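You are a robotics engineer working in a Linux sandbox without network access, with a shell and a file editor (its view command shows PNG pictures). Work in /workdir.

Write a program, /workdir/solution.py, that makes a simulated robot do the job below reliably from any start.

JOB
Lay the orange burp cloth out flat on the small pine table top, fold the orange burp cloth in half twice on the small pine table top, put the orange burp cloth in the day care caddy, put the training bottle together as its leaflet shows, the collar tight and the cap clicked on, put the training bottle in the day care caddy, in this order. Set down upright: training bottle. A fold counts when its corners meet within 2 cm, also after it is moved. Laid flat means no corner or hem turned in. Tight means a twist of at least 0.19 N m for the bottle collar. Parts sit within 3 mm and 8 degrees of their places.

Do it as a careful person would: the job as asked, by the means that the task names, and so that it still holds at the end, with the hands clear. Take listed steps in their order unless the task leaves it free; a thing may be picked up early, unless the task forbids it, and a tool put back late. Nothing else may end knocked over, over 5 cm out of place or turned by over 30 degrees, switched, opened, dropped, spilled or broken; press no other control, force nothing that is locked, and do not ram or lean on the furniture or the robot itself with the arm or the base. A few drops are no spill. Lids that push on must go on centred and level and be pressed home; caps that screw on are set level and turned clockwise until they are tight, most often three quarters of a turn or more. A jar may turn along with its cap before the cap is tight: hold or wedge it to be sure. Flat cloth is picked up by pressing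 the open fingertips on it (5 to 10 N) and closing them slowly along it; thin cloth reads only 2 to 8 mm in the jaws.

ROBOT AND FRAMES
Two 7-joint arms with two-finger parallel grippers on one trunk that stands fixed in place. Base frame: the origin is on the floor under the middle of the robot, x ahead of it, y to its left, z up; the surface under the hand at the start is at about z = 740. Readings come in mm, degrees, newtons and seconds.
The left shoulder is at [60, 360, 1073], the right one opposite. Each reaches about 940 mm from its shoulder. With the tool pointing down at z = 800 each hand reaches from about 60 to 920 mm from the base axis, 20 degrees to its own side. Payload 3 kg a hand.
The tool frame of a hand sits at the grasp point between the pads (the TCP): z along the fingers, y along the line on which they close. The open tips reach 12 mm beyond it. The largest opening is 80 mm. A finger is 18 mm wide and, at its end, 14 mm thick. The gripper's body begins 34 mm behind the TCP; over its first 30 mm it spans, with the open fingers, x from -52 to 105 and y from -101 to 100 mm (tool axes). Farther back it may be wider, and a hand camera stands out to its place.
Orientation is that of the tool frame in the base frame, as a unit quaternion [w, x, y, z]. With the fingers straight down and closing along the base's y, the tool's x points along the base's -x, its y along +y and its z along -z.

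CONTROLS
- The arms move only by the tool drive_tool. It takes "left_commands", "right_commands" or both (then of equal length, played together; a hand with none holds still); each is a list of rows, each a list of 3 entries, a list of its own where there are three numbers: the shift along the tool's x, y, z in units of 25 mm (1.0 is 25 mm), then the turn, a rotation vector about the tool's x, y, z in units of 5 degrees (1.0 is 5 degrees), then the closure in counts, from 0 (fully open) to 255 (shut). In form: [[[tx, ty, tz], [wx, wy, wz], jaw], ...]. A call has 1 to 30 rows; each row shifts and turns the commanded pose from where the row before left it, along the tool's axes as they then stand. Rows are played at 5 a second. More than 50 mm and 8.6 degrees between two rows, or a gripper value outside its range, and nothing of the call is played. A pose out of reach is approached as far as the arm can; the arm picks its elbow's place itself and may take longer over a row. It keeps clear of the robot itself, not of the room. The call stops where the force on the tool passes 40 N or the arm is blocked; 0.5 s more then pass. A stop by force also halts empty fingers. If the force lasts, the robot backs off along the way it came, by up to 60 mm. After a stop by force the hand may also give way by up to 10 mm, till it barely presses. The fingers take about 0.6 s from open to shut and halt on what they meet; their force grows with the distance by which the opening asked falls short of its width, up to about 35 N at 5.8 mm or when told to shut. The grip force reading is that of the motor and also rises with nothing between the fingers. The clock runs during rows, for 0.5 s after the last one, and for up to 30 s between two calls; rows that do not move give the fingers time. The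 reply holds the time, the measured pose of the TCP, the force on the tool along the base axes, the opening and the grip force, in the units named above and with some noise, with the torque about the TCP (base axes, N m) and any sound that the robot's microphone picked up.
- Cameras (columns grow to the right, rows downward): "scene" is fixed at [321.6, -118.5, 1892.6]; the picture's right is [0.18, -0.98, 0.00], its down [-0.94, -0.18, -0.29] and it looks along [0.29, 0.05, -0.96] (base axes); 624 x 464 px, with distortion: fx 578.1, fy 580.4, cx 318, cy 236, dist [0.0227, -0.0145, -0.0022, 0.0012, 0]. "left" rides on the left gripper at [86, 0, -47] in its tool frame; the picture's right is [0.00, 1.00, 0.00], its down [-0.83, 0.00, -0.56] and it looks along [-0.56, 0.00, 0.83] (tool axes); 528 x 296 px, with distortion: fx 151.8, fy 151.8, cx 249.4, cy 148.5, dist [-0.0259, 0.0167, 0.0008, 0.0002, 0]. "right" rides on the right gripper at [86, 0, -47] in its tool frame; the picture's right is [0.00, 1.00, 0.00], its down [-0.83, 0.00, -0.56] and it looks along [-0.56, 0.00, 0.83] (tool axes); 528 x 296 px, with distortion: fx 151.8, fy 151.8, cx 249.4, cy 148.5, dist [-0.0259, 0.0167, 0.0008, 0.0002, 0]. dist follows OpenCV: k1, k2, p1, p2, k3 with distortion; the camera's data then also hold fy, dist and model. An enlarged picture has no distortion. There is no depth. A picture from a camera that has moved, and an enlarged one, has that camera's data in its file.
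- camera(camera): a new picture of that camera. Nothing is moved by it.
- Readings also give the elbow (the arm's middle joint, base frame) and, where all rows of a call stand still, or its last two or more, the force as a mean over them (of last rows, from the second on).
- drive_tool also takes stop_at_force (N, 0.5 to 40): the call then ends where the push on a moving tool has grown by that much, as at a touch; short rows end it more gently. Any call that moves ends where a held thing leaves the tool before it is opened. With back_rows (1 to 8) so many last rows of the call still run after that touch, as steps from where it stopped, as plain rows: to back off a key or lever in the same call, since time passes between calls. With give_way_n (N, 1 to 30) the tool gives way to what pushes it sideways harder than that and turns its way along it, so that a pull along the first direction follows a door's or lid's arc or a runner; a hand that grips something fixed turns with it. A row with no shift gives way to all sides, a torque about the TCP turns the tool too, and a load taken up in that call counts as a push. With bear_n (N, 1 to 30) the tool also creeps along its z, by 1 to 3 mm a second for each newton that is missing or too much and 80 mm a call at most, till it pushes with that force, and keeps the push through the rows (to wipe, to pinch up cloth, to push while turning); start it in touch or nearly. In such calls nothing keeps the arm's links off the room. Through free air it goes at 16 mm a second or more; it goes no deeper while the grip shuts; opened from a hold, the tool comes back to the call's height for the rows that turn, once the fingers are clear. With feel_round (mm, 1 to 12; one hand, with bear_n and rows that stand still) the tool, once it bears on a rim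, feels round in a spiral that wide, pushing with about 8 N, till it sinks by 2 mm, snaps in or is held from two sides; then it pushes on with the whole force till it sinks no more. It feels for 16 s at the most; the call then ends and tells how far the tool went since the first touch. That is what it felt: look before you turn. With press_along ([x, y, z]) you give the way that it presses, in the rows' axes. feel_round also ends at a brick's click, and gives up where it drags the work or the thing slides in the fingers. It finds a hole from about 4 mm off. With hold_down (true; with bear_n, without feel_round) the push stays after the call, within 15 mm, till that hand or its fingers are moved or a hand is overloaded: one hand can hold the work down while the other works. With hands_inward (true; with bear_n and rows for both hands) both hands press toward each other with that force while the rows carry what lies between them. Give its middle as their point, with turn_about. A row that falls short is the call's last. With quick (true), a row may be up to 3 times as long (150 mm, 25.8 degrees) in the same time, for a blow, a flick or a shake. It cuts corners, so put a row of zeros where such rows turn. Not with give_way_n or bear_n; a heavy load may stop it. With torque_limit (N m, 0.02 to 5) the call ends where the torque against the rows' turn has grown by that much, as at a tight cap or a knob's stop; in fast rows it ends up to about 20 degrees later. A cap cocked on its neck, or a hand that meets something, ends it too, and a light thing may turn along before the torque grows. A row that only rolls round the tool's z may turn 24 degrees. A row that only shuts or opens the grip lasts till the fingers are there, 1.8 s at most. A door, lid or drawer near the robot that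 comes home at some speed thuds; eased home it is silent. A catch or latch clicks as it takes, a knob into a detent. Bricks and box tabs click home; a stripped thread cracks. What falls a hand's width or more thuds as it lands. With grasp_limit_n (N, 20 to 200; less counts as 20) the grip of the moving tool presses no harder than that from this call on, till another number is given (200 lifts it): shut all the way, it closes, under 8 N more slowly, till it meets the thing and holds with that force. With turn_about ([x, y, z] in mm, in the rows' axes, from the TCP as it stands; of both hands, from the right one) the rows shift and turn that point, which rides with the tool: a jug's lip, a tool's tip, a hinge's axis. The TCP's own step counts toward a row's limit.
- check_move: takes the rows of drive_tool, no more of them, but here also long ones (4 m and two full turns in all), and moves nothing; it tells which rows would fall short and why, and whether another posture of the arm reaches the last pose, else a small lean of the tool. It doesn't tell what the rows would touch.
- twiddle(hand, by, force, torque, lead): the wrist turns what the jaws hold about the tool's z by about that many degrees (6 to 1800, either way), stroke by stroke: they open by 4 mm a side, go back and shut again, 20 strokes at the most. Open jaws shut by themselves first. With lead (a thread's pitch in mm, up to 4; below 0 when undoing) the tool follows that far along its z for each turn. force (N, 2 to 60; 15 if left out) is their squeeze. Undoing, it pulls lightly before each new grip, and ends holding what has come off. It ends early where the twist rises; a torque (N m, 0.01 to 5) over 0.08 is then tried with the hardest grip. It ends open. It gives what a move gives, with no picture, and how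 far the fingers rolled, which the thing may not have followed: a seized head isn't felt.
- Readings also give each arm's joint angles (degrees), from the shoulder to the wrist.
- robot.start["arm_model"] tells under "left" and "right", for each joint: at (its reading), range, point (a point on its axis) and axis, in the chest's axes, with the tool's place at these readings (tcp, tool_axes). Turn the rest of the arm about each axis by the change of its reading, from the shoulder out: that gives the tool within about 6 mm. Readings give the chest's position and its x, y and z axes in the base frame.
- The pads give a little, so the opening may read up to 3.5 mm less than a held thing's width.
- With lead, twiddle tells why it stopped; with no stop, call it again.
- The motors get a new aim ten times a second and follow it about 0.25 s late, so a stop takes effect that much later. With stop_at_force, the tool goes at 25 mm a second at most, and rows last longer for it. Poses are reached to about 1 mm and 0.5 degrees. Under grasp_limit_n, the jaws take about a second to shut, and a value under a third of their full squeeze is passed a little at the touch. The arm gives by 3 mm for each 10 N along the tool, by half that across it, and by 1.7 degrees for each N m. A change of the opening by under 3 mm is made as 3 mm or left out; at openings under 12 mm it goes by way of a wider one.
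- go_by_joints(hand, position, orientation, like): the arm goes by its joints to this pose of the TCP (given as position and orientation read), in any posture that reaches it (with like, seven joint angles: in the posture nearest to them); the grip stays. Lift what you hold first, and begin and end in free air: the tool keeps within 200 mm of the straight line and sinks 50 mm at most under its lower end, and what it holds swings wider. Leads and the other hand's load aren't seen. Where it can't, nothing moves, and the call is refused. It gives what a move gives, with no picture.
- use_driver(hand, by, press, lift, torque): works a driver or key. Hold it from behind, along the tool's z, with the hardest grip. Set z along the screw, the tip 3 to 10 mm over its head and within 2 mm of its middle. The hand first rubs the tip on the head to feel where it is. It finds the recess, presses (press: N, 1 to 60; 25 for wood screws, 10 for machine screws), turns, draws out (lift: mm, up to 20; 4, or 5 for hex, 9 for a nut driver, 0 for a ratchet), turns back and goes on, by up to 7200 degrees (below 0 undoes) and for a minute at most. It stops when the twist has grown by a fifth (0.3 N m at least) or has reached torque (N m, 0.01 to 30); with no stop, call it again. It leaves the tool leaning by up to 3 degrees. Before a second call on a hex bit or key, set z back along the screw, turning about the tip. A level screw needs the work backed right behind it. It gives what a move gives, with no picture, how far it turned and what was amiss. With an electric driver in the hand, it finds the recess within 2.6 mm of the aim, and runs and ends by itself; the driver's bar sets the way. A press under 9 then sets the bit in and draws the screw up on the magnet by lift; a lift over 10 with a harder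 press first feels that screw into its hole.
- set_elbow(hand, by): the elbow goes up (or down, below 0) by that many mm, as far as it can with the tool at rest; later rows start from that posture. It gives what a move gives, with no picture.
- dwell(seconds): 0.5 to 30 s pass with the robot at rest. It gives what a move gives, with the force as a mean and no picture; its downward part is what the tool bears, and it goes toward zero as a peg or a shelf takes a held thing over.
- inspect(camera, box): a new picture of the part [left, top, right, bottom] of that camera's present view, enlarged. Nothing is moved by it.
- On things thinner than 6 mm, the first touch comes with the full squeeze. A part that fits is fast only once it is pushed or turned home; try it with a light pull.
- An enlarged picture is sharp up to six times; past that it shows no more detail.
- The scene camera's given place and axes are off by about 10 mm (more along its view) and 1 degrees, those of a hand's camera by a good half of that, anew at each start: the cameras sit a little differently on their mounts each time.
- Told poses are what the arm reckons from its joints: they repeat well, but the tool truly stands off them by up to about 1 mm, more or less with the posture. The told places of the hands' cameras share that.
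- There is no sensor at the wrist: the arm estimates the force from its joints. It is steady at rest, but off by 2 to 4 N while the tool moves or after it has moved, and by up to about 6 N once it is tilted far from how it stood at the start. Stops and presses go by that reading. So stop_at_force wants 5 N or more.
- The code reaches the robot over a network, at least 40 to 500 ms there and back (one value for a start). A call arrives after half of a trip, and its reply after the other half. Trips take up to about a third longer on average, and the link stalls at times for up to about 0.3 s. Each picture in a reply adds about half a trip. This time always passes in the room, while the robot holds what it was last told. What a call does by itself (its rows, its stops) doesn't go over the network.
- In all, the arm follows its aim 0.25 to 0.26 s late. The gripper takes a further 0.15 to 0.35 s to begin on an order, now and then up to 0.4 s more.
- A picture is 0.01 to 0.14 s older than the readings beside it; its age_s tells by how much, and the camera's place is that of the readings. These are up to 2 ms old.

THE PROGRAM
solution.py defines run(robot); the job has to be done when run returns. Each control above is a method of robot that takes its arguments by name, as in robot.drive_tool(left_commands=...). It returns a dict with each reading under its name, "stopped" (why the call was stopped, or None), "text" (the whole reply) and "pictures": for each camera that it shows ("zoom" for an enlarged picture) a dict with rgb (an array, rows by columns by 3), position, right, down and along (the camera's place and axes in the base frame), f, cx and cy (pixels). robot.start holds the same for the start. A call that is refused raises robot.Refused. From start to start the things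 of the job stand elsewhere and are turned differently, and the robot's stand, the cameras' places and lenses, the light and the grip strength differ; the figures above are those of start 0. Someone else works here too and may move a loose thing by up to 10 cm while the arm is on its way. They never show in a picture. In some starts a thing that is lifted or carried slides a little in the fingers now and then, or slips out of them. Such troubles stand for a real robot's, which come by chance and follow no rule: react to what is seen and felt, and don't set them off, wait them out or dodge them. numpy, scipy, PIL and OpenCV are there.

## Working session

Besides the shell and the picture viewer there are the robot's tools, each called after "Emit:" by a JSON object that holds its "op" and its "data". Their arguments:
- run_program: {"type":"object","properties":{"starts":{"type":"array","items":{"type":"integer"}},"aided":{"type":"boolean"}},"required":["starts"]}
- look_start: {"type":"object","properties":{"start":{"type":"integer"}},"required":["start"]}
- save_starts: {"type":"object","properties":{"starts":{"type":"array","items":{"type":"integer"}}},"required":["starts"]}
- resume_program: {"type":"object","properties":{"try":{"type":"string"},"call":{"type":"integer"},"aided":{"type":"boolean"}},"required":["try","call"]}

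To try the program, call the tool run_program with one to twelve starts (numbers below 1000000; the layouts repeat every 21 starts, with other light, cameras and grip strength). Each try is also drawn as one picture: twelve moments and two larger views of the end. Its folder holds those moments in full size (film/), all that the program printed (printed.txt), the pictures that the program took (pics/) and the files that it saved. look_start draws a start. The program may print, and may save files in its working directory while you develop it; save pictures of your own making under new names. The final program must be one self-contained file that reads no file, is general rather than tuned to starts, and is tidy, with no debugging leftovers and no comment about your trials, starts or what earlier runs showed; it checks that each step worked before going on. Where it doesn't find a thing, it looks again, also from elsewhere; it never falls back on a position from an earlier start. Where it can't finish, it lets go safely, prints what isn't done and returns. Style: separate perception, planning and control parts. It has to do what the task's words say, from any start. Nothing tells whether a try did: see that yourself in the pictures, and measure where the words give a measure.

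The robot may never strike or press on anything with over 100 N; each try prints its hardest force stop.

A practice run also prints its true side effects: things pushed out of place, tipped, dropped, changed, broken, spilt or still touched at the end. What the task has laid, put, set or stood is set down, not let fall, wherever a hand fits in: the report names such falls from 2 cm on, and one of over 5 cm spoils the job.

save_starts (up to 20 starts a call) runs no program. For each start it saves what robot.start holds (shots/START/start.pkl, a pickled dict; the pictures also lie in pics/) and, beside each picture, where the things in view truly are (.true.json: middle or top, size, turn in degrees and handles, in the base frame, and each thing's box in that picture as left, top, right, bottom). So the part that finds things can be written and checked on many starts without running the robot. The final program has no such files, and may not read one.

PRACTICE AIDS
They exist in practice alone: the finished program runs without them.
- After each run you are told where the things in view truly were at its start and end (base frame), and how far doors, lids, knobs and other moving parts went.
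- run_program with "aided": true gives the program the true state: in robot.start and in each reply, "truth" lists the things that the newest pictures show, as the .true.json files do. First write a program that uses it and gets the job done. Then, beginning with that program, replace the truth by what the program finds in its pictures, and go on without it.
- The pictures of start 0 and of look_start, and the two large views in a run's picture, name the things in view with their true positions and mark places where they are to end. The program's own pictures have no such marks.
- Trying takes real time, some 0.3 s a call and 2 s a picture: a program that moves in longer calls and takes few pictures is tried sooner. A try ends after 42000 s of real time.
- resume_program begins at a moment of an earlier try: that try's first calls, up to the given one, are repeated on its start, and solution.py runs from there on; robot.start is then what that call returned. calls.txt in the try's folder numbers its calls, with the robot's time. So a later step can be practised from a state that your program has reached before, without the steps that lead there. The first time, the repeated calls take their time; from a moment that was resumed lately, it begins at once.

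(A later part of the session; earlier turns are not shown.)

```bash
cd /workdir; cat src/80_bottle.py src/90_run.py
```

```text
# ======================================================================================
# The job: the bottle
# ======================================================================================

RELEASE_Z = {BAND: 782.5, RING: 817.5, VENT: 828.0, NIPPLE: 842.0, COLLAR: 830.0, CAP: 848.0}
TIGHT_Z = 855.7


class BottleWork:
    """Moves the bottle's parts with the left hand, puts them together, and packs the bottle with the right."""

    def __init__(self, station):
        self.station, self.arms, self.eyes, self.scene = station, station.arms, station.eyes, station.scene

    # ---------------------------------------------------------------- taking and leaving parts

    def handles_on(self, part):
        return self.scene.handles if self.scene.ring_z(part) else None

    def hover_over(self, hand, part, pitches):
        """Brings the open hand over a part, looks again till the part is where it was thought; returns the grasp."""
        scene = self.scene
        for _ in range(5):
            place, handles = scene.places[part], scene.handles
            plan = plan_grasp(scene, hand, part, place, self.arms.pose(hand)[3], pitches, self.handles_on(part))
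            if plan is None or plan[1] < 1:
                raise Trouble(f"the {part.name} cannot be reached")
            grasp = plan[0]
            self.station.travel(hand, shifted(grasp, dz=100), GRIPS[part].opening)
            if not self.station.sight(hand, part):
                self.station.locate_parts([part])
            elif np.linalg.norm(scene.places[part] - place) < 8 and abs(wrap(scene.handles - handles, 0, 180)) < 12:
                return pose(scene.places[part], grasp[2], grasp[3], grasp[4:])
        raise Trouble(f"the {part.name} could not be pinned down")

    def take(self, hand, part, pitches=PITCHES):
        """Picks a part off the table; returns the pose in which it was gripped."""
        grip = GRIPS[part]
        for _ in range(3):
            grasp = self.hover_over(hand, part, pitches)
            above = max(TABLE_Z + part.height + TIP + 4 - grasp[2], 10.0)
            self.arms.move(hand, shifted(grasp, dz=above), step=25.0, tolerance=1.5)
            self.station.touch_down(hand, grasp[2], force=9.0, step=5.0)
            if self.arms.pose(hand)[2] < grasp[2] + 2.5:
                self.arms.set_opening([hand], 0.0, rows=3, grasp_limit_n=20)
                if abs(self.arms.opening(hand) - grip.width) < 4:
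                    self.station.load[hand] = part
                    self.arms.move(hand, shifted(grasp, dz=14), step=7.0)
                    return grasp
            self.arms.set_opening([hand], grip.opening)
            self.station.lift([hand], 100)
        raise Trouble(f"the {part.name} could not be gripped")

    def offset_in_hand(self, view, part):
        """How far the held part seems to sit from its place between the fingers; raises Dropped if it is gone."""
        here, grip = self.arms.pose(LEFT), GRIPS[part]
        seen, score = find_upright([view], [(part, here[2] - grip.height)], here[:2] - 24, here[:2] + 25, WHOLE_PICTURE)
        if self.arms.opening(LEFT) < 0.6 * grip.width:
            raise Dropped(f"the {part.name} slipped out of the hand")
        return np.linalg.norm(seen - here[:2]) if score > 0.1 else np.inf

    def set_down(self, part, place, pitch, handles):
        """Stands the held part on the table; handles is the bearing of the ring's handles less the hand's yaw."""
        plan = plan_grasp(self.scene, LEFT, part, place, self.arms.pose(LEFT)[3], [pitch])
        if plan is None:
            raise Trouble(f"there is no way to set the {part.name} down")
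        self.station.travel(LEFT, shifted(plan[0], dz=16), step=25.0)
        self.station.touch_down(LEFT, plan[0][2] + 0.3, force=6.0, step=2.5)
        self.arms.set_opening([LEFT], GRIPS[part].opening)
        self.station.load[LEFT] = None
        self.scene.places[part] = place
        if part is RING:
            self.scene.handles = plan[0][3] + handles
        self.station.lift([LEFT], 100)

    def find_dropped(self, hand, part):
        self.station.load[hand] = None
        self.arms.set_opening([hand], FULL_OPENING)
        self.station.lift([hand], 60)
        self.station.locate_parts([part])

    def shift(self, part, choose_place):
        """Moves a part to the place that choose_place gives, and sees that it stands there."""
        for _ in range(4):
            try:
                grasp = self.take(LEFT, part)
                self.set_down(part, choose_place(), grasp[4:] @ heading(grasp[3]), self.scene.handles - grasp[3])
                if self.station.sight(LEFT, part):
                    return
            except Dropped:
                pass
            self.find_dropped(LEFT, part)
        raise Trouble(f"the {part.name} could not be moved")

    def clear_cloth_zone(self):
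        for part in sorted(PARTS, key=lambda p: -p.height):
            if cloth_zone_gap(self.scene, part, self.scene.places[part]) < 0:
                self.shift(part, lambda: plan_parking(self.scene, part))
        self.station.rest(LEFT)

    # ---------------------------------------------------------------- putting the bottle together

    def look_at_bottle(self):
        """Notes where the bottle stands under the hand; returns the view, or None if it is not there."""
        place = self.scene.places[BOTTLE]
        view = self.eyes.look(LEFT, place, 45.0, (TABLE_Z, self.arms.pose(LEFT)[2] + 10))
        return view if self.station.note_part([view], BOTTLE, place - 20, place + 21, 0.3) else None

    def bring_over_bottle(self, part, yaw):
        """Carries the held part over the bottle; returns the pose there, or None if either of them has moved."""
        z = self.scene.stack_top + 22 + GRIPS[part].height
        for _ in range(3):
            place = self.scene.places[BOTTLE]
            self.station.travel(LEFT, pose(place, z, yaw), step=30.0)
            view = self.look_at_bottle()
            if view is None or self.offset_in_hand(view, part) > 2.5:
                return None
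            if np.linalg.norm(self.scene.places[BOTTLE] - place) < 6:
                return pose(self.scene.places[BOTTLE], z, yaw)
        return None

    def lower_onto_bottle(self, part, over):
        """Lowers the held part to its seat; returns whether it got there."""
        z = RELEASE_Z[part] + GRIPS[part].height
        self.arms.move(LEFT, shifted(over, dz=-16), step=8.0, tolerance=1.0)
        self.station.touch_down(LEFT, z + 6, force=7.0, step=4.0)
        self.station.touch_down(LEFT, z, force=6.0, step=1.5)
        return self.arms.pose(LEFT)[2] < z + 2.5

    def look_from_above(self, yaw):
        """Looks at the bottle with the empty hand over it, and for it if it has been moved."""
        for _ in range(3):
            self.station.travel(LEFT, pose(self.scene.places[BOTTLE], self.scene.stack_top + 70, yaw))
            view = self.look_at_bottle()
            if view is not None:
                return view
            self.station.locate_parts([BOTTLE])
        raise Trouble("the bottle was not found")

    def sits_right(self, part):
        """Whether a part that was let go sits on the bottle's axis at the height of its seat."""
        view = self.look_from_above(middle_yaw(LEFT, self.scene.places[BOTTLE]))
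        axis = self.scene.places[BOTTLE]
        seen, score = find_upright([view], [(part, SEAT_Z[part])], axis - 12, axis + 13)
        return score > 0.2 and np.linalg.norm(seen - axis) < 3.0

    def fit(self, part):
        """Takes a part from the table and puts it on the bottle."""
        grip = GRIPS[part]
        for _ in range(5):
            try:
                upright = plan_grasp(self.scene, LEFT, part, self.scene.places[part], 0.0, [0], self.handles_on(part))
                if upright is None or upright[1] < 5:
                    self.shift(part, lambda: plan_parking(self.scene, part, keep_cloth_zone=False))
                grasp = self.take(LEFT, part, [0])
                handles = self.scene.handles - grasp[3]
                middle = middle_yaw(LEFT, self.scene.places[BOTTLE])
                over = self.bring_over_bottle(part, middle + (150.0 if part is COLLAR else 0.0))
                if over is not None and self.lower_onto_bottle(part, over):
                    break
                self.station.lift([LEFT], max(10.0, self.scene.stack_top + 22 + grip.height - self.arms.pose(LEFT)[2]))
                self.set_down(part, self.scene.places[part], 0.0, handles)
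            except Dropped:
                self.find_dropped(LEFT, part)
            self.look_from_above(middle_yaw(LEFT, self.scene.places[BOTTLE]))
        else:
            raise Trouble(f"the {part.name} could not be put on the bottle")
        del self.scene.places[part]
        self.station.load[LEFT] = None
        if part is COLLAR:
            self.arms.hold([LEFT], 3, bear_n=10)
            self.roll(300.0, 12.0, bear_n=10)
            self.arms.hold([LEFT], 2, bear_n=3)
        self.arms.set_opening([LEFT], grip.width + (7 if part is COLLAR else 16))
        self.scene.fitted += (part,)
        self.station.lift([LEFT], self.scene.stack_top + 30 - self.arms.pose(LEFT)[2])
        if part is COLLAR:
            self.screw_collar_tight()
        if part is CAP:
            self.press_cap_home()
        if not self.sits_right(part):
            raise Trouble(f"the {part.name} does not sit right on the bottle")

    def roll(self, degrees, per_row, **options):
        """Turns the left hand clockwise, seen from above; returns why it stopped, or None."""
        rows = int(np.ceil(degrees / per_row))
        return self.arms.drive({LEFT: [((0, 0, 0), (0, 0, degrees / rows), 0.0)] * rows}, **options)

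    def screw_collar_tight(self):
        """Twists the collar by its boss under a 30 N press till the bottle turns along, which takes about 0.35 N m."""
        yaw = middle_yaw(LEFT, self.scene.places[BOTTLE]) + 75.0
        self.look_from_above(yaw)
        for _ in range(8):
            place, handles = self.scene.places[BOTTLE], self.scene.handles
            self.arms.asked_opening[LEFT] = 50.0
            self.arms.move(LEFT, pose(place, 884.0, yaw), step=20.0, tolerance=1.5)
            self.station.touch_down(LEFT, TIGHT_Z + 7, force=7.0, step=5.0)
            self.arms.hold([LEFT], 3, bear_n=6)
            self.arms.set_opening([LEFT], 0.0, rows=2, grasp_limit_n=200)
            self.arms.hold([LEFT], 5, bear_n=30)
            stopped = self.roll(140.0, 5.0, bear_n=30, torque_limit=1.0)
            pressed, z = self.arms.readings["left_force"][2] > 24 and not stopped, self.arms.pose(LEFT)[2]
            self.arms.hold([LEFT], 3, bear_n=4)
            self.arms.set_opening([LEFT], 54.0)
            self.station.lift([LEFT], 40.0)
            self.look_from_above(yaw)
            if pressed and wrap(handles - self.scene.handles, 70.0, 180.0) > 25:
                if z > TIGHT_Z + 2.6:
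                    raise Trouble("the collar has jammed on its thread")
                return
        raise Trouble("the collar did not come tight")

    def press_cap_home(self):
        """Presses on the cap with the shut fingertips till it clicks."""
        home = SEAT_Z[CAP] + CAP.height + TIP
        here = self.arms.pose(LEFT)
        self.arms.set_opening([LEFT], 0.0)
        self.arms.move(LEFT, pose(here, home + 14, here[3]), step=8.0)
        for force in (8, 18, 30, 30):
            self.arms.hold([LEFT], 5, bear_n=force)
        clicked = self.arms.pose(LEFT)[2] < home + 2
        self.station.lift([LEFT], 50)
        if not clicked:
            raise Trouble("the cap did not click on")

    def assemble(self):
        self.station.rest(RIGHT)
        self.shift(BOTTLE, lambda: plan_bench(self.scene))
        for part in PARTS[1:]:
            self.fit(part)
        self.scene.places[WHOLE] = self.scene.places.pop(BOTTLE)

    # ---------------------------------------------------------------- packing it

    def pack(self):
        """Lifts the finished bottle by the foot of its cap and stands it in the caddy."""
        station = self.station
        for _ in range(3):
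            station.rest(LEFT)
            station.locate_caddy()
            release = plan_standing_in(self.scene.caddy, station.look_into_caddy())
            try:
                self.take(RIGHT, WHOLE, [release[4]])
                station.travel(RIGHT, shifted(release, dz=CADDY_RIM_Z + 20 - CADDY_FLOOR_Z), step=20.0)
                self.arms.move(RIGHT, shifted(release, dz=30), step=12.0)
                station.touch_down(RIGHT, release[2] + 8, force=6.0, step=5.0)
                station.touch_down(RIGHT, release[2] - 4, force=5.0, step=1.5)
                break
            except Dropped:
                self.find_dropped(RIGHT, WHOLE)
        else:
            raise Trouble("the bottle could not be carried to the caddy")
        self.arms.set_opening([RIGHT], GRIPS[WHOLE].opening)
        station.load[RIGHT] = None
        station.lift([RIGHT], 110)
        self.scene.places[WHOLE] = release[:2]
        if not station.sight(RIGHT, WHOLE):
            raise Trouble("the bottle does not stand upright in the caddy")


# ======================================================================================
# The job
# ======================================================================================

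STEPS = ("lay the cloth out flat", "fold the cloth in half twice", "put the cloth in the caddy",
         "put the bottle together", "put the bottle in the caddy")


def do_job(station, done):
    """Does the steps in their order and adds each one to done once it has been seen to have worked."""
    station.survey()
    cloth, bottle = ClothWork(station), BottleWork(station)
    bottle.clear_cloth_zone()
    for step, action in zip(STEPS, (cloth.lay_flat, cloth.fold, cloth.pack, bottle.assemble, bottle.pack)):
        action()
        done.append(step)
    station.rest(LEFT, RIGHT)


def run(robot):
    station, done = Station(robot), []
    try:
        do_job(station, done)
    except (Trouble, robot.Refused) as trouble:
        with suppress(robot.Refused):
            station.let_go()
        print(f"Stopped: {trouble}.")
    left = [step for step in STEPS if step not in done]
    print("Not done: " + "; ".join(left) + "." if left else "The job is done.")
```

```bash
cd /workdir; cat src/30_vision.py src/40_things.py
```

```text
# ======================================================================================
# Perception: cameras and colours
# ======================================================================================

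@dataclass(frozen=True)
class Colour:
    """A sector in the plane of log(red/green) and log(blue/green), with the pine top at its origin."""
    hue: float
    spread: float
    weakest: float
    strongest: float = 9.0


def ramp(value, threshold, width):
    return np.clip(0.5 + (value - threshold) / width, 0, 1)


class Grid:
    """A level lattice of points over a rectangle; the first index runs along x, the second along y."""

    def __init__(self, low, high, pitch):
        self.low, self.pitch = np.array(low, float), pitch
        steps = [np.arange(a, b, pitch) for a, b in zip(low, high)]
        self.xy = np.stack(np.meshgrid(*steps, indexing="ij"), -1)

    @classmethod
    def around(cls, centre, half, pitch):
        return cls(np.asarray(centre)[:2] - half, np.asarray(centre)[:2] + half + pitch / 2, pitch)

    def locate(self, pixels):
        """Positions of OpenCV's (column, row) points in an image over this grid."""
        return self.low + self.pitch * np.asarray(pixels, float).reshape(-1, 2)[:, ::-1]

    def best(self, scores):
        """The position and the value of the highest score."""
        index = np.unravel_index(np.nan_to_num(scores, nan=-1e9).argmax(), scores.shape)
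        return self.xy[index], scores[index]


class View:
    """A hand camera's picture. mount is the camera's error of place and turn, wood the pine top's tint."""

    def __init__(self, picture, mount=np.zeros(6), wood=np.zeros(2)):
        told = np.array([picture["right"], picture["down"], picture["along"]], float)
        self.axes = Rotation.from_rotvec(mount[3:], degrees=True).as_matrix() @ told
        self.centre = picture["pose"][:3] - (TCP_IN_CAMERA + mount[:3]) @ self.axes
        self.focal = np.array([picture["f"], picture.get("fy", picture["f"])], float)
        self.principal = np.array([picture["cx"], picture["cy"]], float)
        self.distortion = np.array(picture.get("dist", np.zeros(5)), float)
        self.rgb, self.wood = np.asarray(picture["rgb"], np.float32), wood

    @cached_property
    def log_colour(self):
        return np.log(cv2.GaussianBlur(self.rgb, (0, 0), 0.7) + 6.0)

    @cached_property
    def tint(self):
        return (self.log_colour[..., [0, 2]] - self.log_colour[..., [1]] - self.wood).astype(np.float32)

    def likeness(self, colour):
        """For each pixel, from 0 to 1, how well it has that colour."""
        strength = np.linalg.norm(self.tint, axis=2)
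        off_hue = np.abs(wrap(np.degrees(np.arctan2(self.tint[..., 1], self.tint[..., 0])) - colour.hue))
        return (ramp(strength, colour.weakest, colour.weakest) * ramp(-strength, -colour.strongest, 0.15)
                * ramp(-off_hue, -colour.spread, 15.0))

    @cached_property
    def wooden(self):
        """For each pixel, from 0 to 1, how well it looks like the pine top."""
        tinted = ramp(-np.linalg.norm(self.tint, axis=2), -0.16, 0.1)
        light = self.log_colour[..., 1]
        usual = np.percentile(light[tinted >= min(0.5, tinted.max())], 70)
        return tinted * ramp(light, usual - 0.4, 0.5)

    @cached_property
    def cloth(self):
        """For each pixel, from 0 to 1, how well it looks like the cloth: redder than pine, whatever its sheen."""
        red, blue = self.tint[..., 0], self.tint[..., 1]
        redness = red + 0.38 * blue
        glaring = ramp(np.exp(self.log_colour[..., 0]), 215, 20) * self.likeness(Colour(-55, 35, 0.2))
        return np.maximum(ramp(redness, 0.095, 0.08) * ramp(-redness, -0.5, 0.1) * ramp(-blue, -0.28, 0.1), glaring)

    def project(self, xy, z):
        """Pixels of the points xy (..., 2) at height z; far off the picture for points that are out of view."""
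        local = (xy - self.centre[:2]) @ self.axes[:, :2].T + np.multiply.outer(z - self.centre[2], self.axes[:, 2])
        depth = np.maximum(local[..., 2], 1e-3)
        x, y = np.clip(local[..., 0] / depth, -3, 3), np.clip(local[..., 1] / depth, -3, 3)
        k1, k2, p1, p2, k3 = self.distortion
        r2 = x * x + y * y
        gain = 1 + r2 * (k1 + r2 * (k2 + r2 * k3))
        bent = np.stack([x * gain + 2 * p1 * x * y + p2 * (r2 + 2 * x * x),
                         y * gain + p1 * (r2 + 2 * y * y) + 2 * p2 * x * y], -1)
        return bent * self.focal + self.principal

    def sample(self, image, xy, z=TABLE_Z, lowest=BEYOND_FINGERS):
        """The values of image at the points xy (..., 2) at height z; NaN where the camera cannot see them."""
        pixels = self.project(xy, z).astype(np.float32)
        rows = max(1, int(self.principal[1] + lowest * self.focal[1]))
        values = cv2.remap(np.ascontiguousarray(image[:rows], np.float32), pixels.reshape(-1, pixels.shape[-2], 2),
                           None, cv2.INTER_LINEAR, borderValue=(np.nan,) * 4)
        return values.reshape(pixels.shape[:-1] + image.shape[2:])


def find_wood_tint(pictures):
    """The commonest warm tint straight under the camera, which is that of the pine top."""
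    views = [View(picture) for picture in pictures]
    tints = np.concatenate([v.sample(v.tint, Grid.around(v.centre + [120, 0, 0], 250, 4.0).xy).reshape(-1, 2)
                            for v in views])
    tints = tints[np.isfinite(tints[:, 0])]
    warm = tints[(tints[:, 1] < -0.18) & (tints[:, 0] < 0.36)]
    if len(warm) < 500:
        raise Trouble("a hand camera does not see the pine table")
    tint = np.median(warm, axis=0)
    for _ in range(5):
        tint = np.mean(tints[np.linalg.norm(tints - tint, axis=1) < 0.1], axis=0)
    return tint


def blur_within(values, valid, sigma):
    weight = cv2.GaussianBlur(valid.astype(np.float32), (0, 0), sigma)
    return cv2.GaussianBlur(np.where(valid, values, 0).astype(np.float32), (0, 0), sigma) / (weight + 1e-6)


def find_mount_shift(pictures):
    """How far the black finger pads stand off their usual place before the camera, in pictures of the open hand."""
    top, left = int(pictures[0]["cy"]) + 15, int(pictures[0]["cx"]) - 135
    bright = np.max([np.mean(p["rgb"], axis=2) for p in pictures], axis=0)[top:top + 115, left:left + 270]
    dark = ndimage.binary_opening(bright < 0.47 * np.median(bright), iterations=2)
    blobs = sorted(cv2.findContours(dark.astype(np.uint8), cv2.RETR_EXTERNAL, cv2.CHAIN_APPROX_NONE)[0],
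                   key=cv2.contourArea)[-2:]
    if len(blobs) < 2 or cv2.contourArea(blobs[0]) < 350:
        raise Trouble("a hand camera does not see its finger pads")
    moments = [cv2.moments(cv2.convexHull(blob)) for blob in blobs]
    pixels = np.array([[m["m10"] / m["m00"] + left, m["m01"] / m["m00"] + top] for m in moments])
    view = View(pictures[0])
    slopes = cv2.undistortPoints((pixels - view.principal)[:, None] / view.focal, np.eye(3), view.distortion)[:, 0]
    depth = PAD_SPACING / np.linalg.norm(slopes[0] - slopes[1])
    return depth * np.append(slopes.mean(0), 1.0) - PADS_IN_CAMERA


def plane_motion(picture, xy):
    """How the table points xy seem to move for each degree that the camera is turned on its mount, (..., 2, 3)."""
    view = View(picture)
    rays = np.dstack([xy - view.centre[:2], np.full(xy.shape[:2], TABLE_Z - view.centre[2])]) @ view.axes.T
    columns = []
    for change in np.eye(6)[3:] * 0.1:
        moved = View(picture, change)
        aims = rays @ moved.axes
        seen_at = moved.centre[:2] + aims[..., :2] * (TABLE_Z - moved.centre[2]) / aims[..., 2:]
        columns.append((seen_at - xy) / 0.1)
    return np.stack(columns, -1)


def find_mount_error(pictures, wood):
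    """How the camera really sits on its hand; its turn is the one at which the table looks alike from all poses."""
    views = [View(picture, wood=wood) for picture in pictures]
    grid = Grid.around(views[0].centre + [100, 0, 0], 360, 3.0)
    motions = [plane_motion(picture, grid.xy) for picture in pictures]
    prior = np.eye(3) / 0.6 ** 2
    mount = np.append(find_mount_shift(pictures), np.zeros(3))
    for sigma in (4, 4, 4, 2, 2, 2, 1, 1, 1, 1):
        details, slopes, usable = [], [], []
        for picture, view in zip(pictures, views):
            planes = View(picture, mount).sample(np.dstack([view.tint, view.log_colour[..., 1]]), grid.xy)
            wooden = np.linalg.norm(planes[..., :2], axis=2) < 0.17
            if sigma > 2:
                valid, values = np.isfinite(planes[..., 0]), wooden * 0.3
                near_wood = cv2.GaussianBlur(wooden.astype(np.float32), (0, 0), 3 * sigma) > 0.6
            else:
                valid, values = ndimage.binary_erosion(wooden, iterations=2), planes[..., 2]
                near_wood = valid
            details.append(blur_within(values, valid, sigma) - blur_within(values, valid, 3 * sigma))
            slopes.append(np.stack(np.gradient(details[-1], grid.pitch), -1))
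            usable.append(ndimage.binary_erosion(valid, iterations=2 * sigma) & near_wood)
        normal, pull = np.zeros((3, 3)), np.zeros(3)
        for a, b in combinations(range(len(pictures)), 2):
            both = usable[a] & usable[b]
            if both.sum() < 100:
                continue
            miss = (details[a] - details[b])[both]
            change = np.einsum("ni,nij->nj", (slopes[a] + slopes[b])[both] / 2, motions[a][both] - motions[b][both])
            weight = 1 / (miss ** 2 + 4 * np.median(miss ** 2) + 1e-9) / (4 * sigma ** 2)
            normal += change.T @ (change * weight[:, None])
            pull += change.T @ (miss * weight)
        mount[3:] += np.linalg.solve(normal + prior, pull - prior @ mount[3:])
    return mount


class Eyes:
    """Takes calibrated pictures with the hand cameras."""

    SIZE = np.array([528, 296])

    def __init__(self, robot, arms):
        self.robot, self.arms = robot, arms
        self.calibration = {}

    def picture(self, hand, box=None):
        reply = self.robot.camera(camera=hand) if box is None else self.robot.inspect(camera=hand, box=box)
        return {**reply["pictures"][hand if box is None else "zoom"], "pose": self.arms.pose(hand)}

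    def calibrate(self, hand, pictures):
        """Learns a camera from pictures of the table; returns them as views."""
        wood = find_wood_tint(pictures)
        self.calibration[hand] = (find_mount_error(pictures, wood), wood, pictures[0])
        return [View(picture, *self.calibration[hand][:2]) for picture in pictures]

    def look(self, hand, xy=None, half=None, heights=(TABLE_Z,)):
        """The whole view, or the part of it that holds a rectangle about xy at these heights."""
        mount, wood, sample = self.calibration[hand]
        if xy is None:
            return View(self.picture(hand), mount, wood)
        here = self.arms.pose(hand)
        right, down, along = CAMERA_AXES @ tool_axes(here).T
        whole = View({**sample, "pose": here, "right": right, "down": down, "along": along}, mount)
        corners = np.asarray(xy) + half * np.array([[1, 1], [1, -1], [-1, 1], [-1, -1]])
        pixels = np.clip(np.concatenate([whole.project(corners, z) for z in heights]), 0, self.SIZE)
        size = self.SIZE * np.clip(np.max(np.ptp(pixels, axis=0) / self.SIZE), 1 / 6, 1)
        low = np.clip((pixels.min(0) + pixels.max(0) - size) / 2, 0, self.SIZE - size)
        return View(self.picture(hand, [int(v) for v in (*low, *(low + size))]), mount, wood)


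# ======================================================================================
# Perception: the things of the job
# ======================================================================================

TABLE_SIZE = np.array([720.0, 935.0])
CADDY_SIZE, CADDY_RIM_Z, CADDY_FLOOR_Z, CADDY_WALL = np.array([340.0, 210.0]), 800.0, 744.0, 4.0
LEAFLET_SIZE, LEAFLET_HEIGHT = np.array([192.0, 420.0]), 265.0
CLOTH_SIZE = np.array([272.0, 372.0])
CADDY, PAPER = Colour(120, 22, 0.33, 0.8), Colour(112, 35, 0.18, 0.65)


@dataclass(frozen=True)
class Part:
    """A round part of the bottle. profile lists (radius, height) pairs; span is its farthest reach from its axis."""
    name: str
    colour: Colour
    profile: tuple
    span: float
    height: float


BOTTLE = Part("bottle", Colour(115, 30, 0.13, 0.42), ((32, 0), (32, 4), (28.8, 76), (20.7, 98)), 32, 98)
BAND = Part("name band", Colour(3, 25, 0.35), ((32.7, 0), (32.7, 18)), 33, 18)
RING = Part("handle ring", Colour(-141, 30, 0.25), ((30, 0), (30, 5)), 58, 34)
VENT = Part("air vent", Colour(130, 20, 0.6), ((16.5, 0), (20.5, 10), (20.5, 12), (11.5, 22)), 21, 22)
NIPPLE = Part("nipple", Colour(-70, 18, 0.19), ((20.5, 0), (20.5, 2.5), (5.7, 34)), 21, 37)
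COLLAR = Part("collar", Colour(75, 20, 0.55), ((26.2, 0), (26.2, 18), (22.4, 24)), 27, 24)
CAP = Part("cap", Colour(66, 25, 0.22, 0.82), ((25.5, 0), (25.5, 12), (17, 43)), 27, 43)
PARTS = (BOTTLE, BAND, RING, VENT, NIPPLE, COLLAR, CAP)
SEAT_Z = {BAND: 744.0, RING: 818.0, VENT: 828.0, NIPPLE: 840.0, COLLAR: 825.5, CAP: 844.0}
WHOLE = Part("training bottle", BOTTLE.colour, ((32, 0), (33, 22), (30, 83), (26, 116), (17, 147)), 58, 147)


@dataclass
class Box:
    """A level rectangle."""
    centre: np.ndarray
    size: np.ndarray
    yaw: float = 0.0

    def point(self, along, across):
        """The point at these fractions, from -1 to 1, of the half size."""
        return self.centre + turned(np.stack(np.broadcast_arrays(along, across), -1) * self.size / 2, self.yaw)

    def distance(self, xy):
        """How far points lie outside the rectangle; below 0 inside it."""
        beyond = np.abs(turned(np.asarray(xy) - self.centre, -self.yaw)) - self.size / 2
        return np.linalg.norm(np.maximum(beyond, 0), axis=-1) + np.minimum(beyond.max(-1), 0)

    @property
    def corners(self):
        return self.point(np.array([-1, 1, 1, -1]), np.array([-1, -1, 1, 1]))

    @property
    def low(self):
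        return self.corners.min(0)

    @property
    def high(self):
        return self.corners.max(0)


def mean_of_seen(values, least, axis=-1):
    """The mean of the values that are not NaN; NaN where those are fewer than least."""
    seen = np.isfinite(values).sum(axis)
    return np.where(seen >= least, np.nansum(values, axis) / np.maximum(seen, 1), np.nan)


def top_view(views, images, grid, z=TABLE_Z):
    """The mean of the views' images over a grid; NaN where no view reaches."""
    return mean_of_seen(np.array([view.sample(image, grid.xy, z) for view, image in zip(views, images)]), 1, axis=0)


def blurred(view, image, xy, z, millimetres):
    sigma = millimetres * view.focal[0] / np.linalg.norm(view.centre - [*xy, z])
    return cv2.GaussianBlur(image.astype(np.float32), (0, 0), max(sigma, 0.3))


def edge_contrast(view, image, points, normals, z, margin, lowest=BEYOND_FINGERS):
    """The mean drop of image across an outline of points (..., n, 2) with outward normals."""
    contrast = (view.sample(image, points - margin * normals, z, lowest)
                - view.sample(image, points + margin * normals, z, lowest))
    return mean_of_seen(contrast, 0.6 * points.shape[-2])


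def find_step(profile, positions):
    """Where a profile rises most steeply, and by how much."""
    rise = np.nan_to_num(np.convolve(profile, [1, 1, 1, 0, -1, -1, -1], "same") / 3)
    rise[:3] = rise[-3:] = 0
    peak = rise.argmax()
    weights = np.maximum(rise - 0.5 * rise[peak], 0) * (np.abs(np.arange(len(rise)) - peak) < 4)
    return np.sum(weights * positions) / max(weights.sum(), 1e-9), rise[peak]


def find_table(views):
    """The pine top, from its front edge and its left edge."""
    grid = Grid((120, -520), (1000, 620), 2.0)
    wood = top_view(views, [view.wooden for view in views], grid)
    middle = np.abs(grid.xy[0, :, 1]) < 280
    front, front_step = find_step(mean_of_seen(wood[:, middle], 40), grid.xy[:, 0, 0])
    near = (grid.xy[:, 0, 0] > front + 10) & (grid.xy[:, 0, 0] < front + 380)
    left, left_step = find_step(-mean_of_seen(wood[near][:, grid.xy[0, :, 1] > 150], 40, axis=0),
                                grid.xy[0, grid.xy[0, :, 1] > 150, 1])
    if min(front_step, left_step) < 0.3:
        return None
    return Box(np.array([front, left]) + TABLE_SIZE * [0.5, -0.5], TABLE_SIZE)


def find_front_edge(view, table, y):
    """The x of the table's front edge, from a close view of its bare stretches near y."""
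    grid = Grid((table.low[0] - 20, y - 140), (table.low[0] + 20, y + 140), 0.8)
    covered = np.nan_to_num(view.sample(view.cloth, grid.xy)).max(0) > 0.5
    wood = view.sample(view.wooden, grid.xy)[:, ~ndimage.binary_dilation(covered, iterations=12)]
    edge, step = find_step(mean_of_seen(wood, 20), grid.xy[:, 0, 0])
    return edge if step > 0.3 else table.low[0]


def fit_box(views, images, start, outline, z, reach, swing):
    """Shifts and turns the rectangle start till the images drop along outline: (fractions, outward normals)."""
    box, (fractions, normals) = start, outline
    for pitch, turn in ((8.0, 3.0), (2.0, 1.0), (0.7, 0.3)):
        grid, margin = Grid.around(box.centre, reach, pitch), max(pitch, 2.0)
        smooth = [blurred(view, image, box.centre, z, 0.6 * margin) for view, image in zip(views, images)]
        fits = []
        for yaw in box.yaw + np.arange(-swing, swing + turn / 2, turn):
            points = grid.xy[..., None, :] + turned(fractions * box.size / 2, yaw)
            scores = [edge_contrast(view, image, points, turned(normals, yaw), z, margin)
                      for view, image in zip(views, smooth)]
            fits.append((*grid.best(mean_of_seen(np.array(scores), (len(views) + 1) // 2, axis=0)), yaw))
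        centre, score, yaw = max(fits, key=lambda fit: np.nan_to_num(fit[1]))
        box, reach, swing = Box(centre, box.size, yaw), 1.5 * pitch, turn
    return box if score > 0.2 else None


def sides(*spans):
    """The outline for fit_box from (outward normal, from, to) for each side that is to be used."""
    points = [np.array(normal) + np.outer(np.linspace(a, b, int(12 * (b - a)) + 2), np.abs(normal[::-1]))
              for normal, a, b in spans]
    return np.concatenate(points), np.concatenate([np.tile(s[0], (len(p), 1)) for s, p in zip(spans, points)])


def find_caddy(views, table):
    images = [view.likeness(CADDY) for view in views]
    grid = Grid(table.low, table.high, 5.0)
    filled = ndimage.uniform_filter(np.nan_to_num(top_view(views, images, grid, CADDY_RIM_Z)), CADDY_SIZE // 5,
                                    mode="constant")
    start = Box(grid.best(np.where(grid.xy[..., 1] < table.centre[1] - 100, filled, 0))[0], CADDY_SIZE)
    outline = sides(((0, 1), -0.8, 0.8), ((0, -1), -0.8, 0.8), ((1, 0), -0.7, 0.7), ((-1, 0), -0.7, 0.7))
    return fit_box(views, images, start, outline, CADDY_RIM_Z, 56.0, 24.0)


def find_leaflet(views, table):
    """The footprint of the standing leaflet, from its lower front edge."""
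    start = Box(table.centre + [200.0, 0.0], LEAFLET_SIZE)
    outline = sides(((-1, 0), -0.98, 0.98), ((0, 1), -0.95, -0.8), ((0, -1), -0.95, -0.8))
    return fit_box(views, [view.likeness(PAPER) for view in views], start, outline, TABLE_Z, 160.0, 21.0)


def outline_match(view, image, part, places, base_z, margin, lowest=BEYOND_FINGERS):
    """How well image draws the outline of a part that stands at base_z, for each of its places (..., 2)."""
    radii, heights = np.array(part.profile, float).T
    drop = view.centre[2] - base_z
    gains = drop / np.maximum(drop - heights, 1.0)
    normals = heading(np.arange(0.0, 360.0, 15.0)).T
    offsets = places - view.centre[:2]
    outermost = (gains * ((offsets @ normals.T)[..., None] + radii)).argmax(-1)
    rim = view.centre[:2] + gains[outermost, None] * (offsets[..., None, :] + radii[outermost, None] * normals)
    return edge_contrast(view, image, rim, normals, base_z, margin, lowest)


def find_upright(views, marks, low, high, lowest=BEYOND_FINGERS, taken=()):
    """The axis of a stack of (part, base height) between low and high, away from taken places, and how well it fits."""
    layers = [(view, view.likeness(part.colour), part, z) for view in views for part, z in marks]
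    grid = Grid(low, high, 4.0)
    for margin in (4.0, 1.5):
        middle = grid.xy.mean((0, 1))
        scores = [outline_match(view, blurred(view, image, middle, z, 0.6 * margin), part, grid.xy, z, margin, lowest)
                  for view, image, part, z in layers]
        scores = mean_of_seen(np.array(scores), (len(layers) + 1) // 2, axis=0)
        for place in taken:
            scores[np.linalg.norm(grid.xy - place, axis=2) < 18] = np.nan
        place, score = grid.best(scores)
        grid = Grid.around(place, 5.0, 0.25)
    return place, np.nan_to_num(score)


def find_handles(views, place, base_z=TABLE_Z):
    """The direction of the ring's handles, as a bearing."""
    angles, scores = np.arange(0.0, 180.0, 2.0), []
    for view in views:
        image = blurred(view, view.likeness(RING.colour), place, base_z, 1.5)
        scores += [view.sample(image, place + radius * heading(angles).T, base_z + height)
                   for radius, height in ((36, 4), (-36, 4), (42, 6), (-42, 6))]
    return angles[np.nan_to_num(scores).sum(0).argmax()]


@dataclass
class Cloth:
    """The cloth as seen from above. Its corners run near right, far right, far left, near left."""
    outline: np.ndarray
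    area: float
    box: Box
    corners: np.ndarray


def find_cloth(view, centre, half, places, z=TABLE_Z + 3):
    """The cloth, if all of it is in view within half of centre; places tells where parts of a like colour stand."""
    grid = Grid.around(centre, half, 1.0)
    likeness = view.sample(view.cloth, grid.xy, z)
    for part in {BAND, NIPPLE} & set(places):
        likeness[np.linalg.norm(grid.xy - places[part], axis=2) < part.span + 8] *= 0
    mask = cv2.morphologyEx((np.nan_to_num(likeness) > 0.5).astype(np.uint8), cv2.MORPH_OPEN, np.ones((3, 3)))
    mask = cv2.morphologyEx(mask, cv2.MORPH_CLOSE, cv2.getStructuringElement(cv2.MORPH_ELLIPSE, (13, 13)))
    contours = cv2.findContours(mask, cv2.RETR_EXTERNAL, cv2.CHAIN_APPROX_NONE)[0]
    contour = max(contours, key=cv2.contourArea, default=None)
    if contour is None or cv2.contourArea(contour) < 0.1 * CLOTH_SIZE.prod():
        return None
    unseen = ndimage.binary_dilation(np.isnan(likeness), iterations=3, border_value=1)
    if unseen[contour[:, 0, 1], contour[:, 0, 0]].any():
        return None
    outline = grid.locate(contour)
    middle, size, angle = cv2.minAreaRect(outline.astype(np.float32))
    yaw = wrap(angle, period=90.0)
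    box = Box(np.array(middle), np.array(size if abs(wrap(angle - yaw, period=180.0)) < 45 else size[::-1]), yaw)
    return Cloth(outline, cv2.contourArea(contour), box, find_corners(outline))


def find_corners(outline):
    """The ends of the longest diagonal and the points farthest from it on either side."""
    hull = cv2.convexHull(outline.astype(np.float32))[:, 0].astype(float)
    lengths = np.linalg.norm(hull[:, None] - hull, axis=2)
    first, second = hull[list(np.unravel_index(lengths.argmax(), lengths.shape))]
    aside = (hull - first) @ turned(second - first, 90.0)
    corners = np.array([first, hull[aside.argmin()], second, hull[aside.argmax()]])
    offsets = corners - corners.mean(0)
    return np.roll(corners, -np.argmin([abs(wrap(bearing(o) + 135.0)) for o in offsets]), axis=0)


def find_hem(view, start, direction, width):
    """How far the cloth reaches from start in a direction, as a mean over a band of that width."""
    steps = np.arange(0.0, 150.0, 0.5)
    points = start + turned(np.stack(np.meshgrid(steps, np.arange(-width / 2, width / 2, 0.5)), -1), direction)
    covered = np.nan_to_num(view.sample(view.cloth, points, TABLE_Z + 2, WHOLE_PICTURE)) > 0.5
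    return np.mean((ndimage.binary_opening(covered, iterations=2) * steps).max(1))


def cloth_has_moved(view, cloth, centre):
    """Whether the cloth's outline near centre differs from what it was."""
    grid = Grid.around(centre, 90.0, 3.0)
    seen = view.sample(view.cloth, grid.xy, TABLE_Z + 3)
    known = np.zeros(seen.shape, np.uint8)
    cv2.fillPoly(known, [np.round((cloth.outline - grid.low) / grid.pitch).astype(np.int32)[:, ::-1]], 1)
    missing = ndimage.binary_erosion(known, iterations=3, border_value=1) & (seen < 0.2)
    extra = ~ndimage.binary_dilation(known, iterations=8) & (seen > 0.8)
    return ndimage.binary_opening(missing | extra, iterations=1).sum() * grid.pitch ** 2 > 500
```

```bash
cd /workdir; cat dev/use.sh dev/whole.py dev/wrap.py dev/emu.py dev/e4.py dev/q.py dev/folds.sh dev/ed.py; ls; ls runs 2>/dev/null | tail -30
```

```text
#!/bin/bash
# use.sh NAME: point solution.py at a dev module; use.sh final: build the self-contained file
if [ "$1" = final ]; then cat /workdir/src/*.py > /workdir/solution.py; else printf "import sys; sys.path.insert(0,'/workdir/dev')\nfrom $1 import run\n" > /workdir/solution.py; fi
from wrap import *
import wrap
def keeping(cls,name,tag):
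    fn=getattr(cls,name)
    def w(s,*a,**k):
        r=fn(s,*a,**k); keep(s.station,tag if not a else a[0].name.split()[-1]); return r
    setattr(cls,name,w)
def hooks():
    for c,n,t in((BottleWork,'clear_cloth_zone','cleared'),(ClothWork,'lay_flat','flat'),(ClothWork,'fold_once','fold1'),(ClothWork,'fold_again','fold2'),(ClothWork,'pack','packed'),(BottleWork,'fit',''),(BottleWork,'assemble','assembled')): keeping(c,n,t)
def run(robot):
    R=setup(robot); hooks(); K.run(R)
"""dev wrapper: logging, truth checks, step selection"""
from devlib import *
import cv2,traceback
K=build(); globals().update({k:v for k,v in K.__dict__.items() if not k.startswith('__')})
NM=dict(zip(PARTS,['training bottle','name band','handle ring','air vent','bottle nipple','bottle collar','travel cap']))
R=None
def fmt(a):
    if isinstance(a,np.ndarray): return np.array2string(a,precision=1,suppress_small=True).replace('\n','')
    if isinstance(a,(float,np.floating)): return '%.2f'%a
    if isinstance(a,(tuple,list)): return '('+' '.join(map(fmt,a))+')'
    if isinstance(a,Part): return a.name
    if isinstance(a,Box): return 'Box%s%s%.1f'%(fmt(a.centre),fmt(a.size),a.yaw)
    if isinstance(a,Cloth): return '%.3f %s %s'%(a.area/CLOTH_SIZE.prod(),fmt(a.box),str(a.corners.round().astype(int).tolist()).replace(' ',''))
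    if isinstance(a,(str,int,bool,np.bool_)) or a is None: return str(a)
    return '.'
def log(*a):
    t=' '.join(x for x in map(fmt,a) if x not in('.','(.)','(. .)')); print('#',t,file=R.f,flush=True); print(R.n,t,file=open('steps.log','a'))
def trace(owner,name,after=None,enter=False):
    fn=getattr(owner,name)
    def w(*a,**k):
        if enter: log('>',name,*a)
        try: r=fn(*a,**k)
        except Trouble as e: log('!',name,*a,str(e)); raise
        log(name,*a,'->',r,*([after(r,*a,**k)] if after else [])); return r
    setattr(owner,name,w)
def true_part(p):
    t=R.truth.get(NM[p]); return t and (np.array(t['centre'][:2]),t['foot_top_z'][0],t['tilt'])
def part_err(r,views,m,*_,**k):
    t=true_part(m[0][0]); return t and ('err',r[0]-t[0],'tz',t[1],'tilt',t[2])
def cloth_truth(*a):
    t=R.truth.get('orange burp cloth')
    if not t: return ''
    C=np.array(t['own_corners']); d=lambda i,j:int(round(np.linalg.norm(C[i]-C[j])))
    return 'TRUE %s top %d %s gaps %s'%(str(C.round().astype(int).tolist()).replace(' ',''),t['top_z'],t['lies_open'],[d(0,1),d(3,2)]+[max(d(i,j) for i in range(4) for j in range(i))])
def setup(robot):
    global R
    R=Proxy(robot)
    trace(K,'find_upright',part_err); trace(K,'find_handles',lambda *a:(R.truth.get('handle ring',{}).get('yaw'),R.truth.get('bottle collar',{}).get('foot_top_z')))
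    trace(Arms,'can_follow')
    for n in('find_table','find_caddy','find_leaflet','plan_parking','plan_bench','find_hem'): trace(K,n)
    trace(K,'find_cloth',cloth_truth); trace(K,'find_front_edge',lambda *a:('true',R.truth['small pine table top']['top'][0]-360.))
    for c in (BottleWork,getattr(K,'ClothWork',None)):
        for n in list(vars(c)) if c else []:
            if not n.startswith('_') and callable(getattr(c,n)) and n not in('look_at_bottle','handles_on','look','check_fold','lies_flat','slide','measure_overhang','scoop_at_edge','fold'): trace(c,n)
    trace(Station,'let_go',enter=True)
    return R
def keep(st,tag):
    pickle.dump(dict(cal=st.eyes.calibration,scene=st.scene.__dict__|{'places':{p.name:v for p,v in st.scene.places.items()},'fitted':[p.name for p in st.scene.fitted],**{k:getattr(st.scene,k).__dict__ for k in('table','caddy','leaflet')}},asked=st.arms.asked_opening,n=R.n),open(f'state_{tag}.pk','wb')); log('KEEP',tag,R.n)
def restore(st,f):
    d=pickle.load(open(f,'rb')); s=d['scene']; st.eyes.calibration=d['cal']; st.arms.asked_opening=d['asked']
    s.pop('stack_top',0); st.scene=Scene(**{**s,'fitted':tuple(p for p in PARTS if p.name in s.get('fitted',())),'places':{p:s['places'][p.name] for p in (*PARTS,WHOLE) if p.name in s['places']},**{k:Box(**s[k]) for k in('table','caddy','leaflet')}})
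def pop():
    q=json.load(open('/workdir/dev/queue.json')); json.dump(q[1:],open('/workdir/dev/queue.json','w')); return q[0]
def res(*a):
    print(os.path.basename(os.getcwd())[:3],*[fmt(x) if not isinstance(x,(dict,)) else x for x in a],file=open('/workdir/dev/results.txt','a'))
def resume(robot,run,tag):
    st=Station(setup(robot)); restore(st,f'/workdir/runs/{run}/state_{tag}.pk'); st.arms.readings.update(R.dwell(seconds=0.5)); return st
SC=[]
def snap(P=None,hf=200):
    """zoomed scene picture about P; returns the true corners"""
    if not SC: SC.append(R.camera(camera='scene')['pictures']['scene'])
    s=SC[0]; P=np.array(R.truth['orange burp cloth']['centre'] if P is None else P,float)-s['position']; d=P@s['along']
    u,v=s['cx']+s['f']*(P@s['right'])/d,s['cy']+s['f']*(P@s['down'])/d; h=s['f']*hf/d
    R.inspect(camera='scene',box=[int(max(0,u-h*1.34)),int(max(0,v-h)),int(min(624,u+h*1.34)),int(min(464,v+h))])
    return np.array(R.truth['orange burp cloth']['own_corners'])
def ints(a): return str(np.round(a).astype(int).tolist()).replace(' ','')
"""emulate the arm's choice of posture"""
from devlib import *
from scipy.spatial.transform import Rotation as Ro
M=pickle.load(open('/workdir/shots/2/start.pkl','rb'))['arm_model']['right']
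AX=np.array(M['axis']); AX/=np.linalg.norm(AX,axis=1)[:,None]; PT=np.array(M['point']); AT=np.array(M['at']); RG=np.array(M['range'])
def fk(q):
    R=np.eye(3); t=np.zeros(3); ax=[]; pt=[]
    for i in range(7):
        ax.append(R@AX[i]); pt.append(R@PT[i]+t)
        r=Ro.from_rotvec(AX[i]*(q[i]-AT[i]),degrees=True).as_matrix()
        t=t+R@(PT[i]-r@PT[i]); R=R@r
    p=R@M['tcp']+t; ax=np.array(ax); pt=np.array(pt)
    J=np.r_[np.cross(ax,p-pt).T/1000,ax.T]
    return p,R@np.array(M['tool_axes']).T,J,pt+[0,0,1073]
def goto(q,p,R,W=np.ones(7),n=4):
    for _ in range(n):
        p0,R0,J,_=fk(q); e=np.r_[(p-p0)/1000,Ro.from_matrix(R@R0.T).as_rotvec()]
        q=q+np.degrees(W*(J.T@np.linalg.solve((J*W)@J.T+1e-6*np.eye(6),e)))
    return q
def moves(run):
    f=open(f'/workdir/runs/{run}/moves.pk','rb')
    while True:
        try: yield pickle.load(f)
        except EOFError: return
if __name__=='__main__':
  for run in sys.argv[1:]:
    last=None; rows=[]
    for n,name,k,r in moves(run):
        if 'right_commands' in k and last is not None and not r['stopped']:
            q=np.array(last,float); p,R,_,_=fk(q)
            for s,w,_ in k['right_commands']:
                p=p+R@np.array(s)*25; R=R@Ro.from_rotvec(np.array(w)*5,degrees=True).as_matrix(); q=goto(q,p,R)
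            t=np.array(r['right_joint angles'])
            if np.abs(t-last).max()>15: rows.append(f"{n} j1 {last[0]:.0f}->{t[0]:.0f} ({q[0]:.0f}) j2 {last[1]:.0f}->{t[1]:.0f} j3 {last[2]:.0f}->{t[2]:.0f} ({q[2]:.0f}) j7 {last[6]:.0f}->{t[6]:.0f} Ey {r['right_elbow'][1]:.0f}")
        last=r.get('right_joint angles',last)
    print(*rows[-45:],sep='\n')
from wrap import *
import wrap,whole
def run(robot):
    q=pop(); st=resume(robot,q['run'],q['tag']); whole.hooks(); b=BottleWork(st); c=ClothWork(st)
    try: exec(q['do'],dict(globals(),st=st,b=b,c=c,a=st.arms,R=wrap.R))
    except Trouble as e: log('TROUBLE',str(e)); print('TROUBLE',e); traceback.print_exc(file=open('trouble.txt','w'))
import sys,json
a=sys.argv[1:]; json.dump([dict(run=a[i],tag=a[i+1],do=a[i+2]) for i in range(0,len(a),3)],open('/workdir/dev/queue.json','w'))
#!/bin/bash
# fold statistics: true corners after fold 1, fold 2 and packing
for d in /workdir/runs/$1*; do python3 - $d <<'P'
import sys,re,json,numpy as np
L=open(sys.argv[1]+'/steps.log').read().split('\n'); out=[]; last=None; hems=[]; pulls=0; edge=0
for l in L:
    m=re.search(r'TRUE (\S+) top',l)
    if m: last=np.array(json.loads(m.group(1)))[:,:2]; area=l.split('-> ')[1].split()[0]
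    if 'find_hem' in l and ' 16.00' in l: hems.append(float(l.split()[-1]))
    if 'press 0' in l: pulls+=1
    if 'press 78' in l: edge+=1
    if 'KEEP flat' in l: out.append(f'pulls {pulls} area {area}')
    if 'KEEP fold1' in l: out.append('hem%s f1 R%+d L%+d'%([int(b-a) for a,b in zip(hems[::2],hems[1::2])],last[1,0]-last[0,0],last[2,0]-last[3,0]))
    g=lambda:int(max(np.linalg.norm(last[i]-last[j]) for i in range(4) for j in range(i)))
    if 'KEEP fold2' in l: out.append('slides %d f2 %s g%d'%(edge,str((last[1:]-last[0]).tolist()).replace(' ',''),g())); edge=0
    if 'KEEP packed' in l: out.append('slides %d packed g%d'%(edge,g()))
print(sys.argv[1].split('/')[-1],*out)
P
done
import re
def sub(f,a,b):
    f='/workdir/src/'+f if not f.startswith('/') else f
    s=open(f).read(); assert s.count(a)==1,(f,a[:60],s.count(a)); open(f,'w').write(s.replace(a,b))
def fn(f,name,new):
    """replace a whole def (method or function) by new text"""
    f='/workdir/src/'+f; L=open(f).read().split('\n')
    idx=[i for i,l in enumerate(L) if re.match(r'\s*def %s\('%name,l)]; assert len(idx)==1,(f,name,idx)
    i=idx[0]; ind=len(L[i])-len(L[i].lstrip()); j=i+1
    while j<len(L) and (not L[j].strip() or len(L[j])-len(L[j].lstrip())>ind): j+=1
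    while not L[j-1].strip(): j-=1
    if not new.strip():
        while j<len(L)-1 and not L[j].strip(): j+=1
        L[i:j]=[]
    else: L[i:j]=new.strip('\n').split('\n')
    open(f,'w').write('\n'.join(L))
data
dev
pics
runs
shots
solution.py
src
start0
view
090_start8
091_start18
092_start18
093_start0
093_start18
094_start0
095_start0
096_start0
097_start0
098_start0
099_start201
099_start202
100_start212
100_start215
100_start218
100_start220
100_start228
100_start230
101_start212
102_start212
103_start211
103_start213
103_start214
103_start216
103_start217
103_start218
103_start219
103_start228
104_start212
104_start228
```

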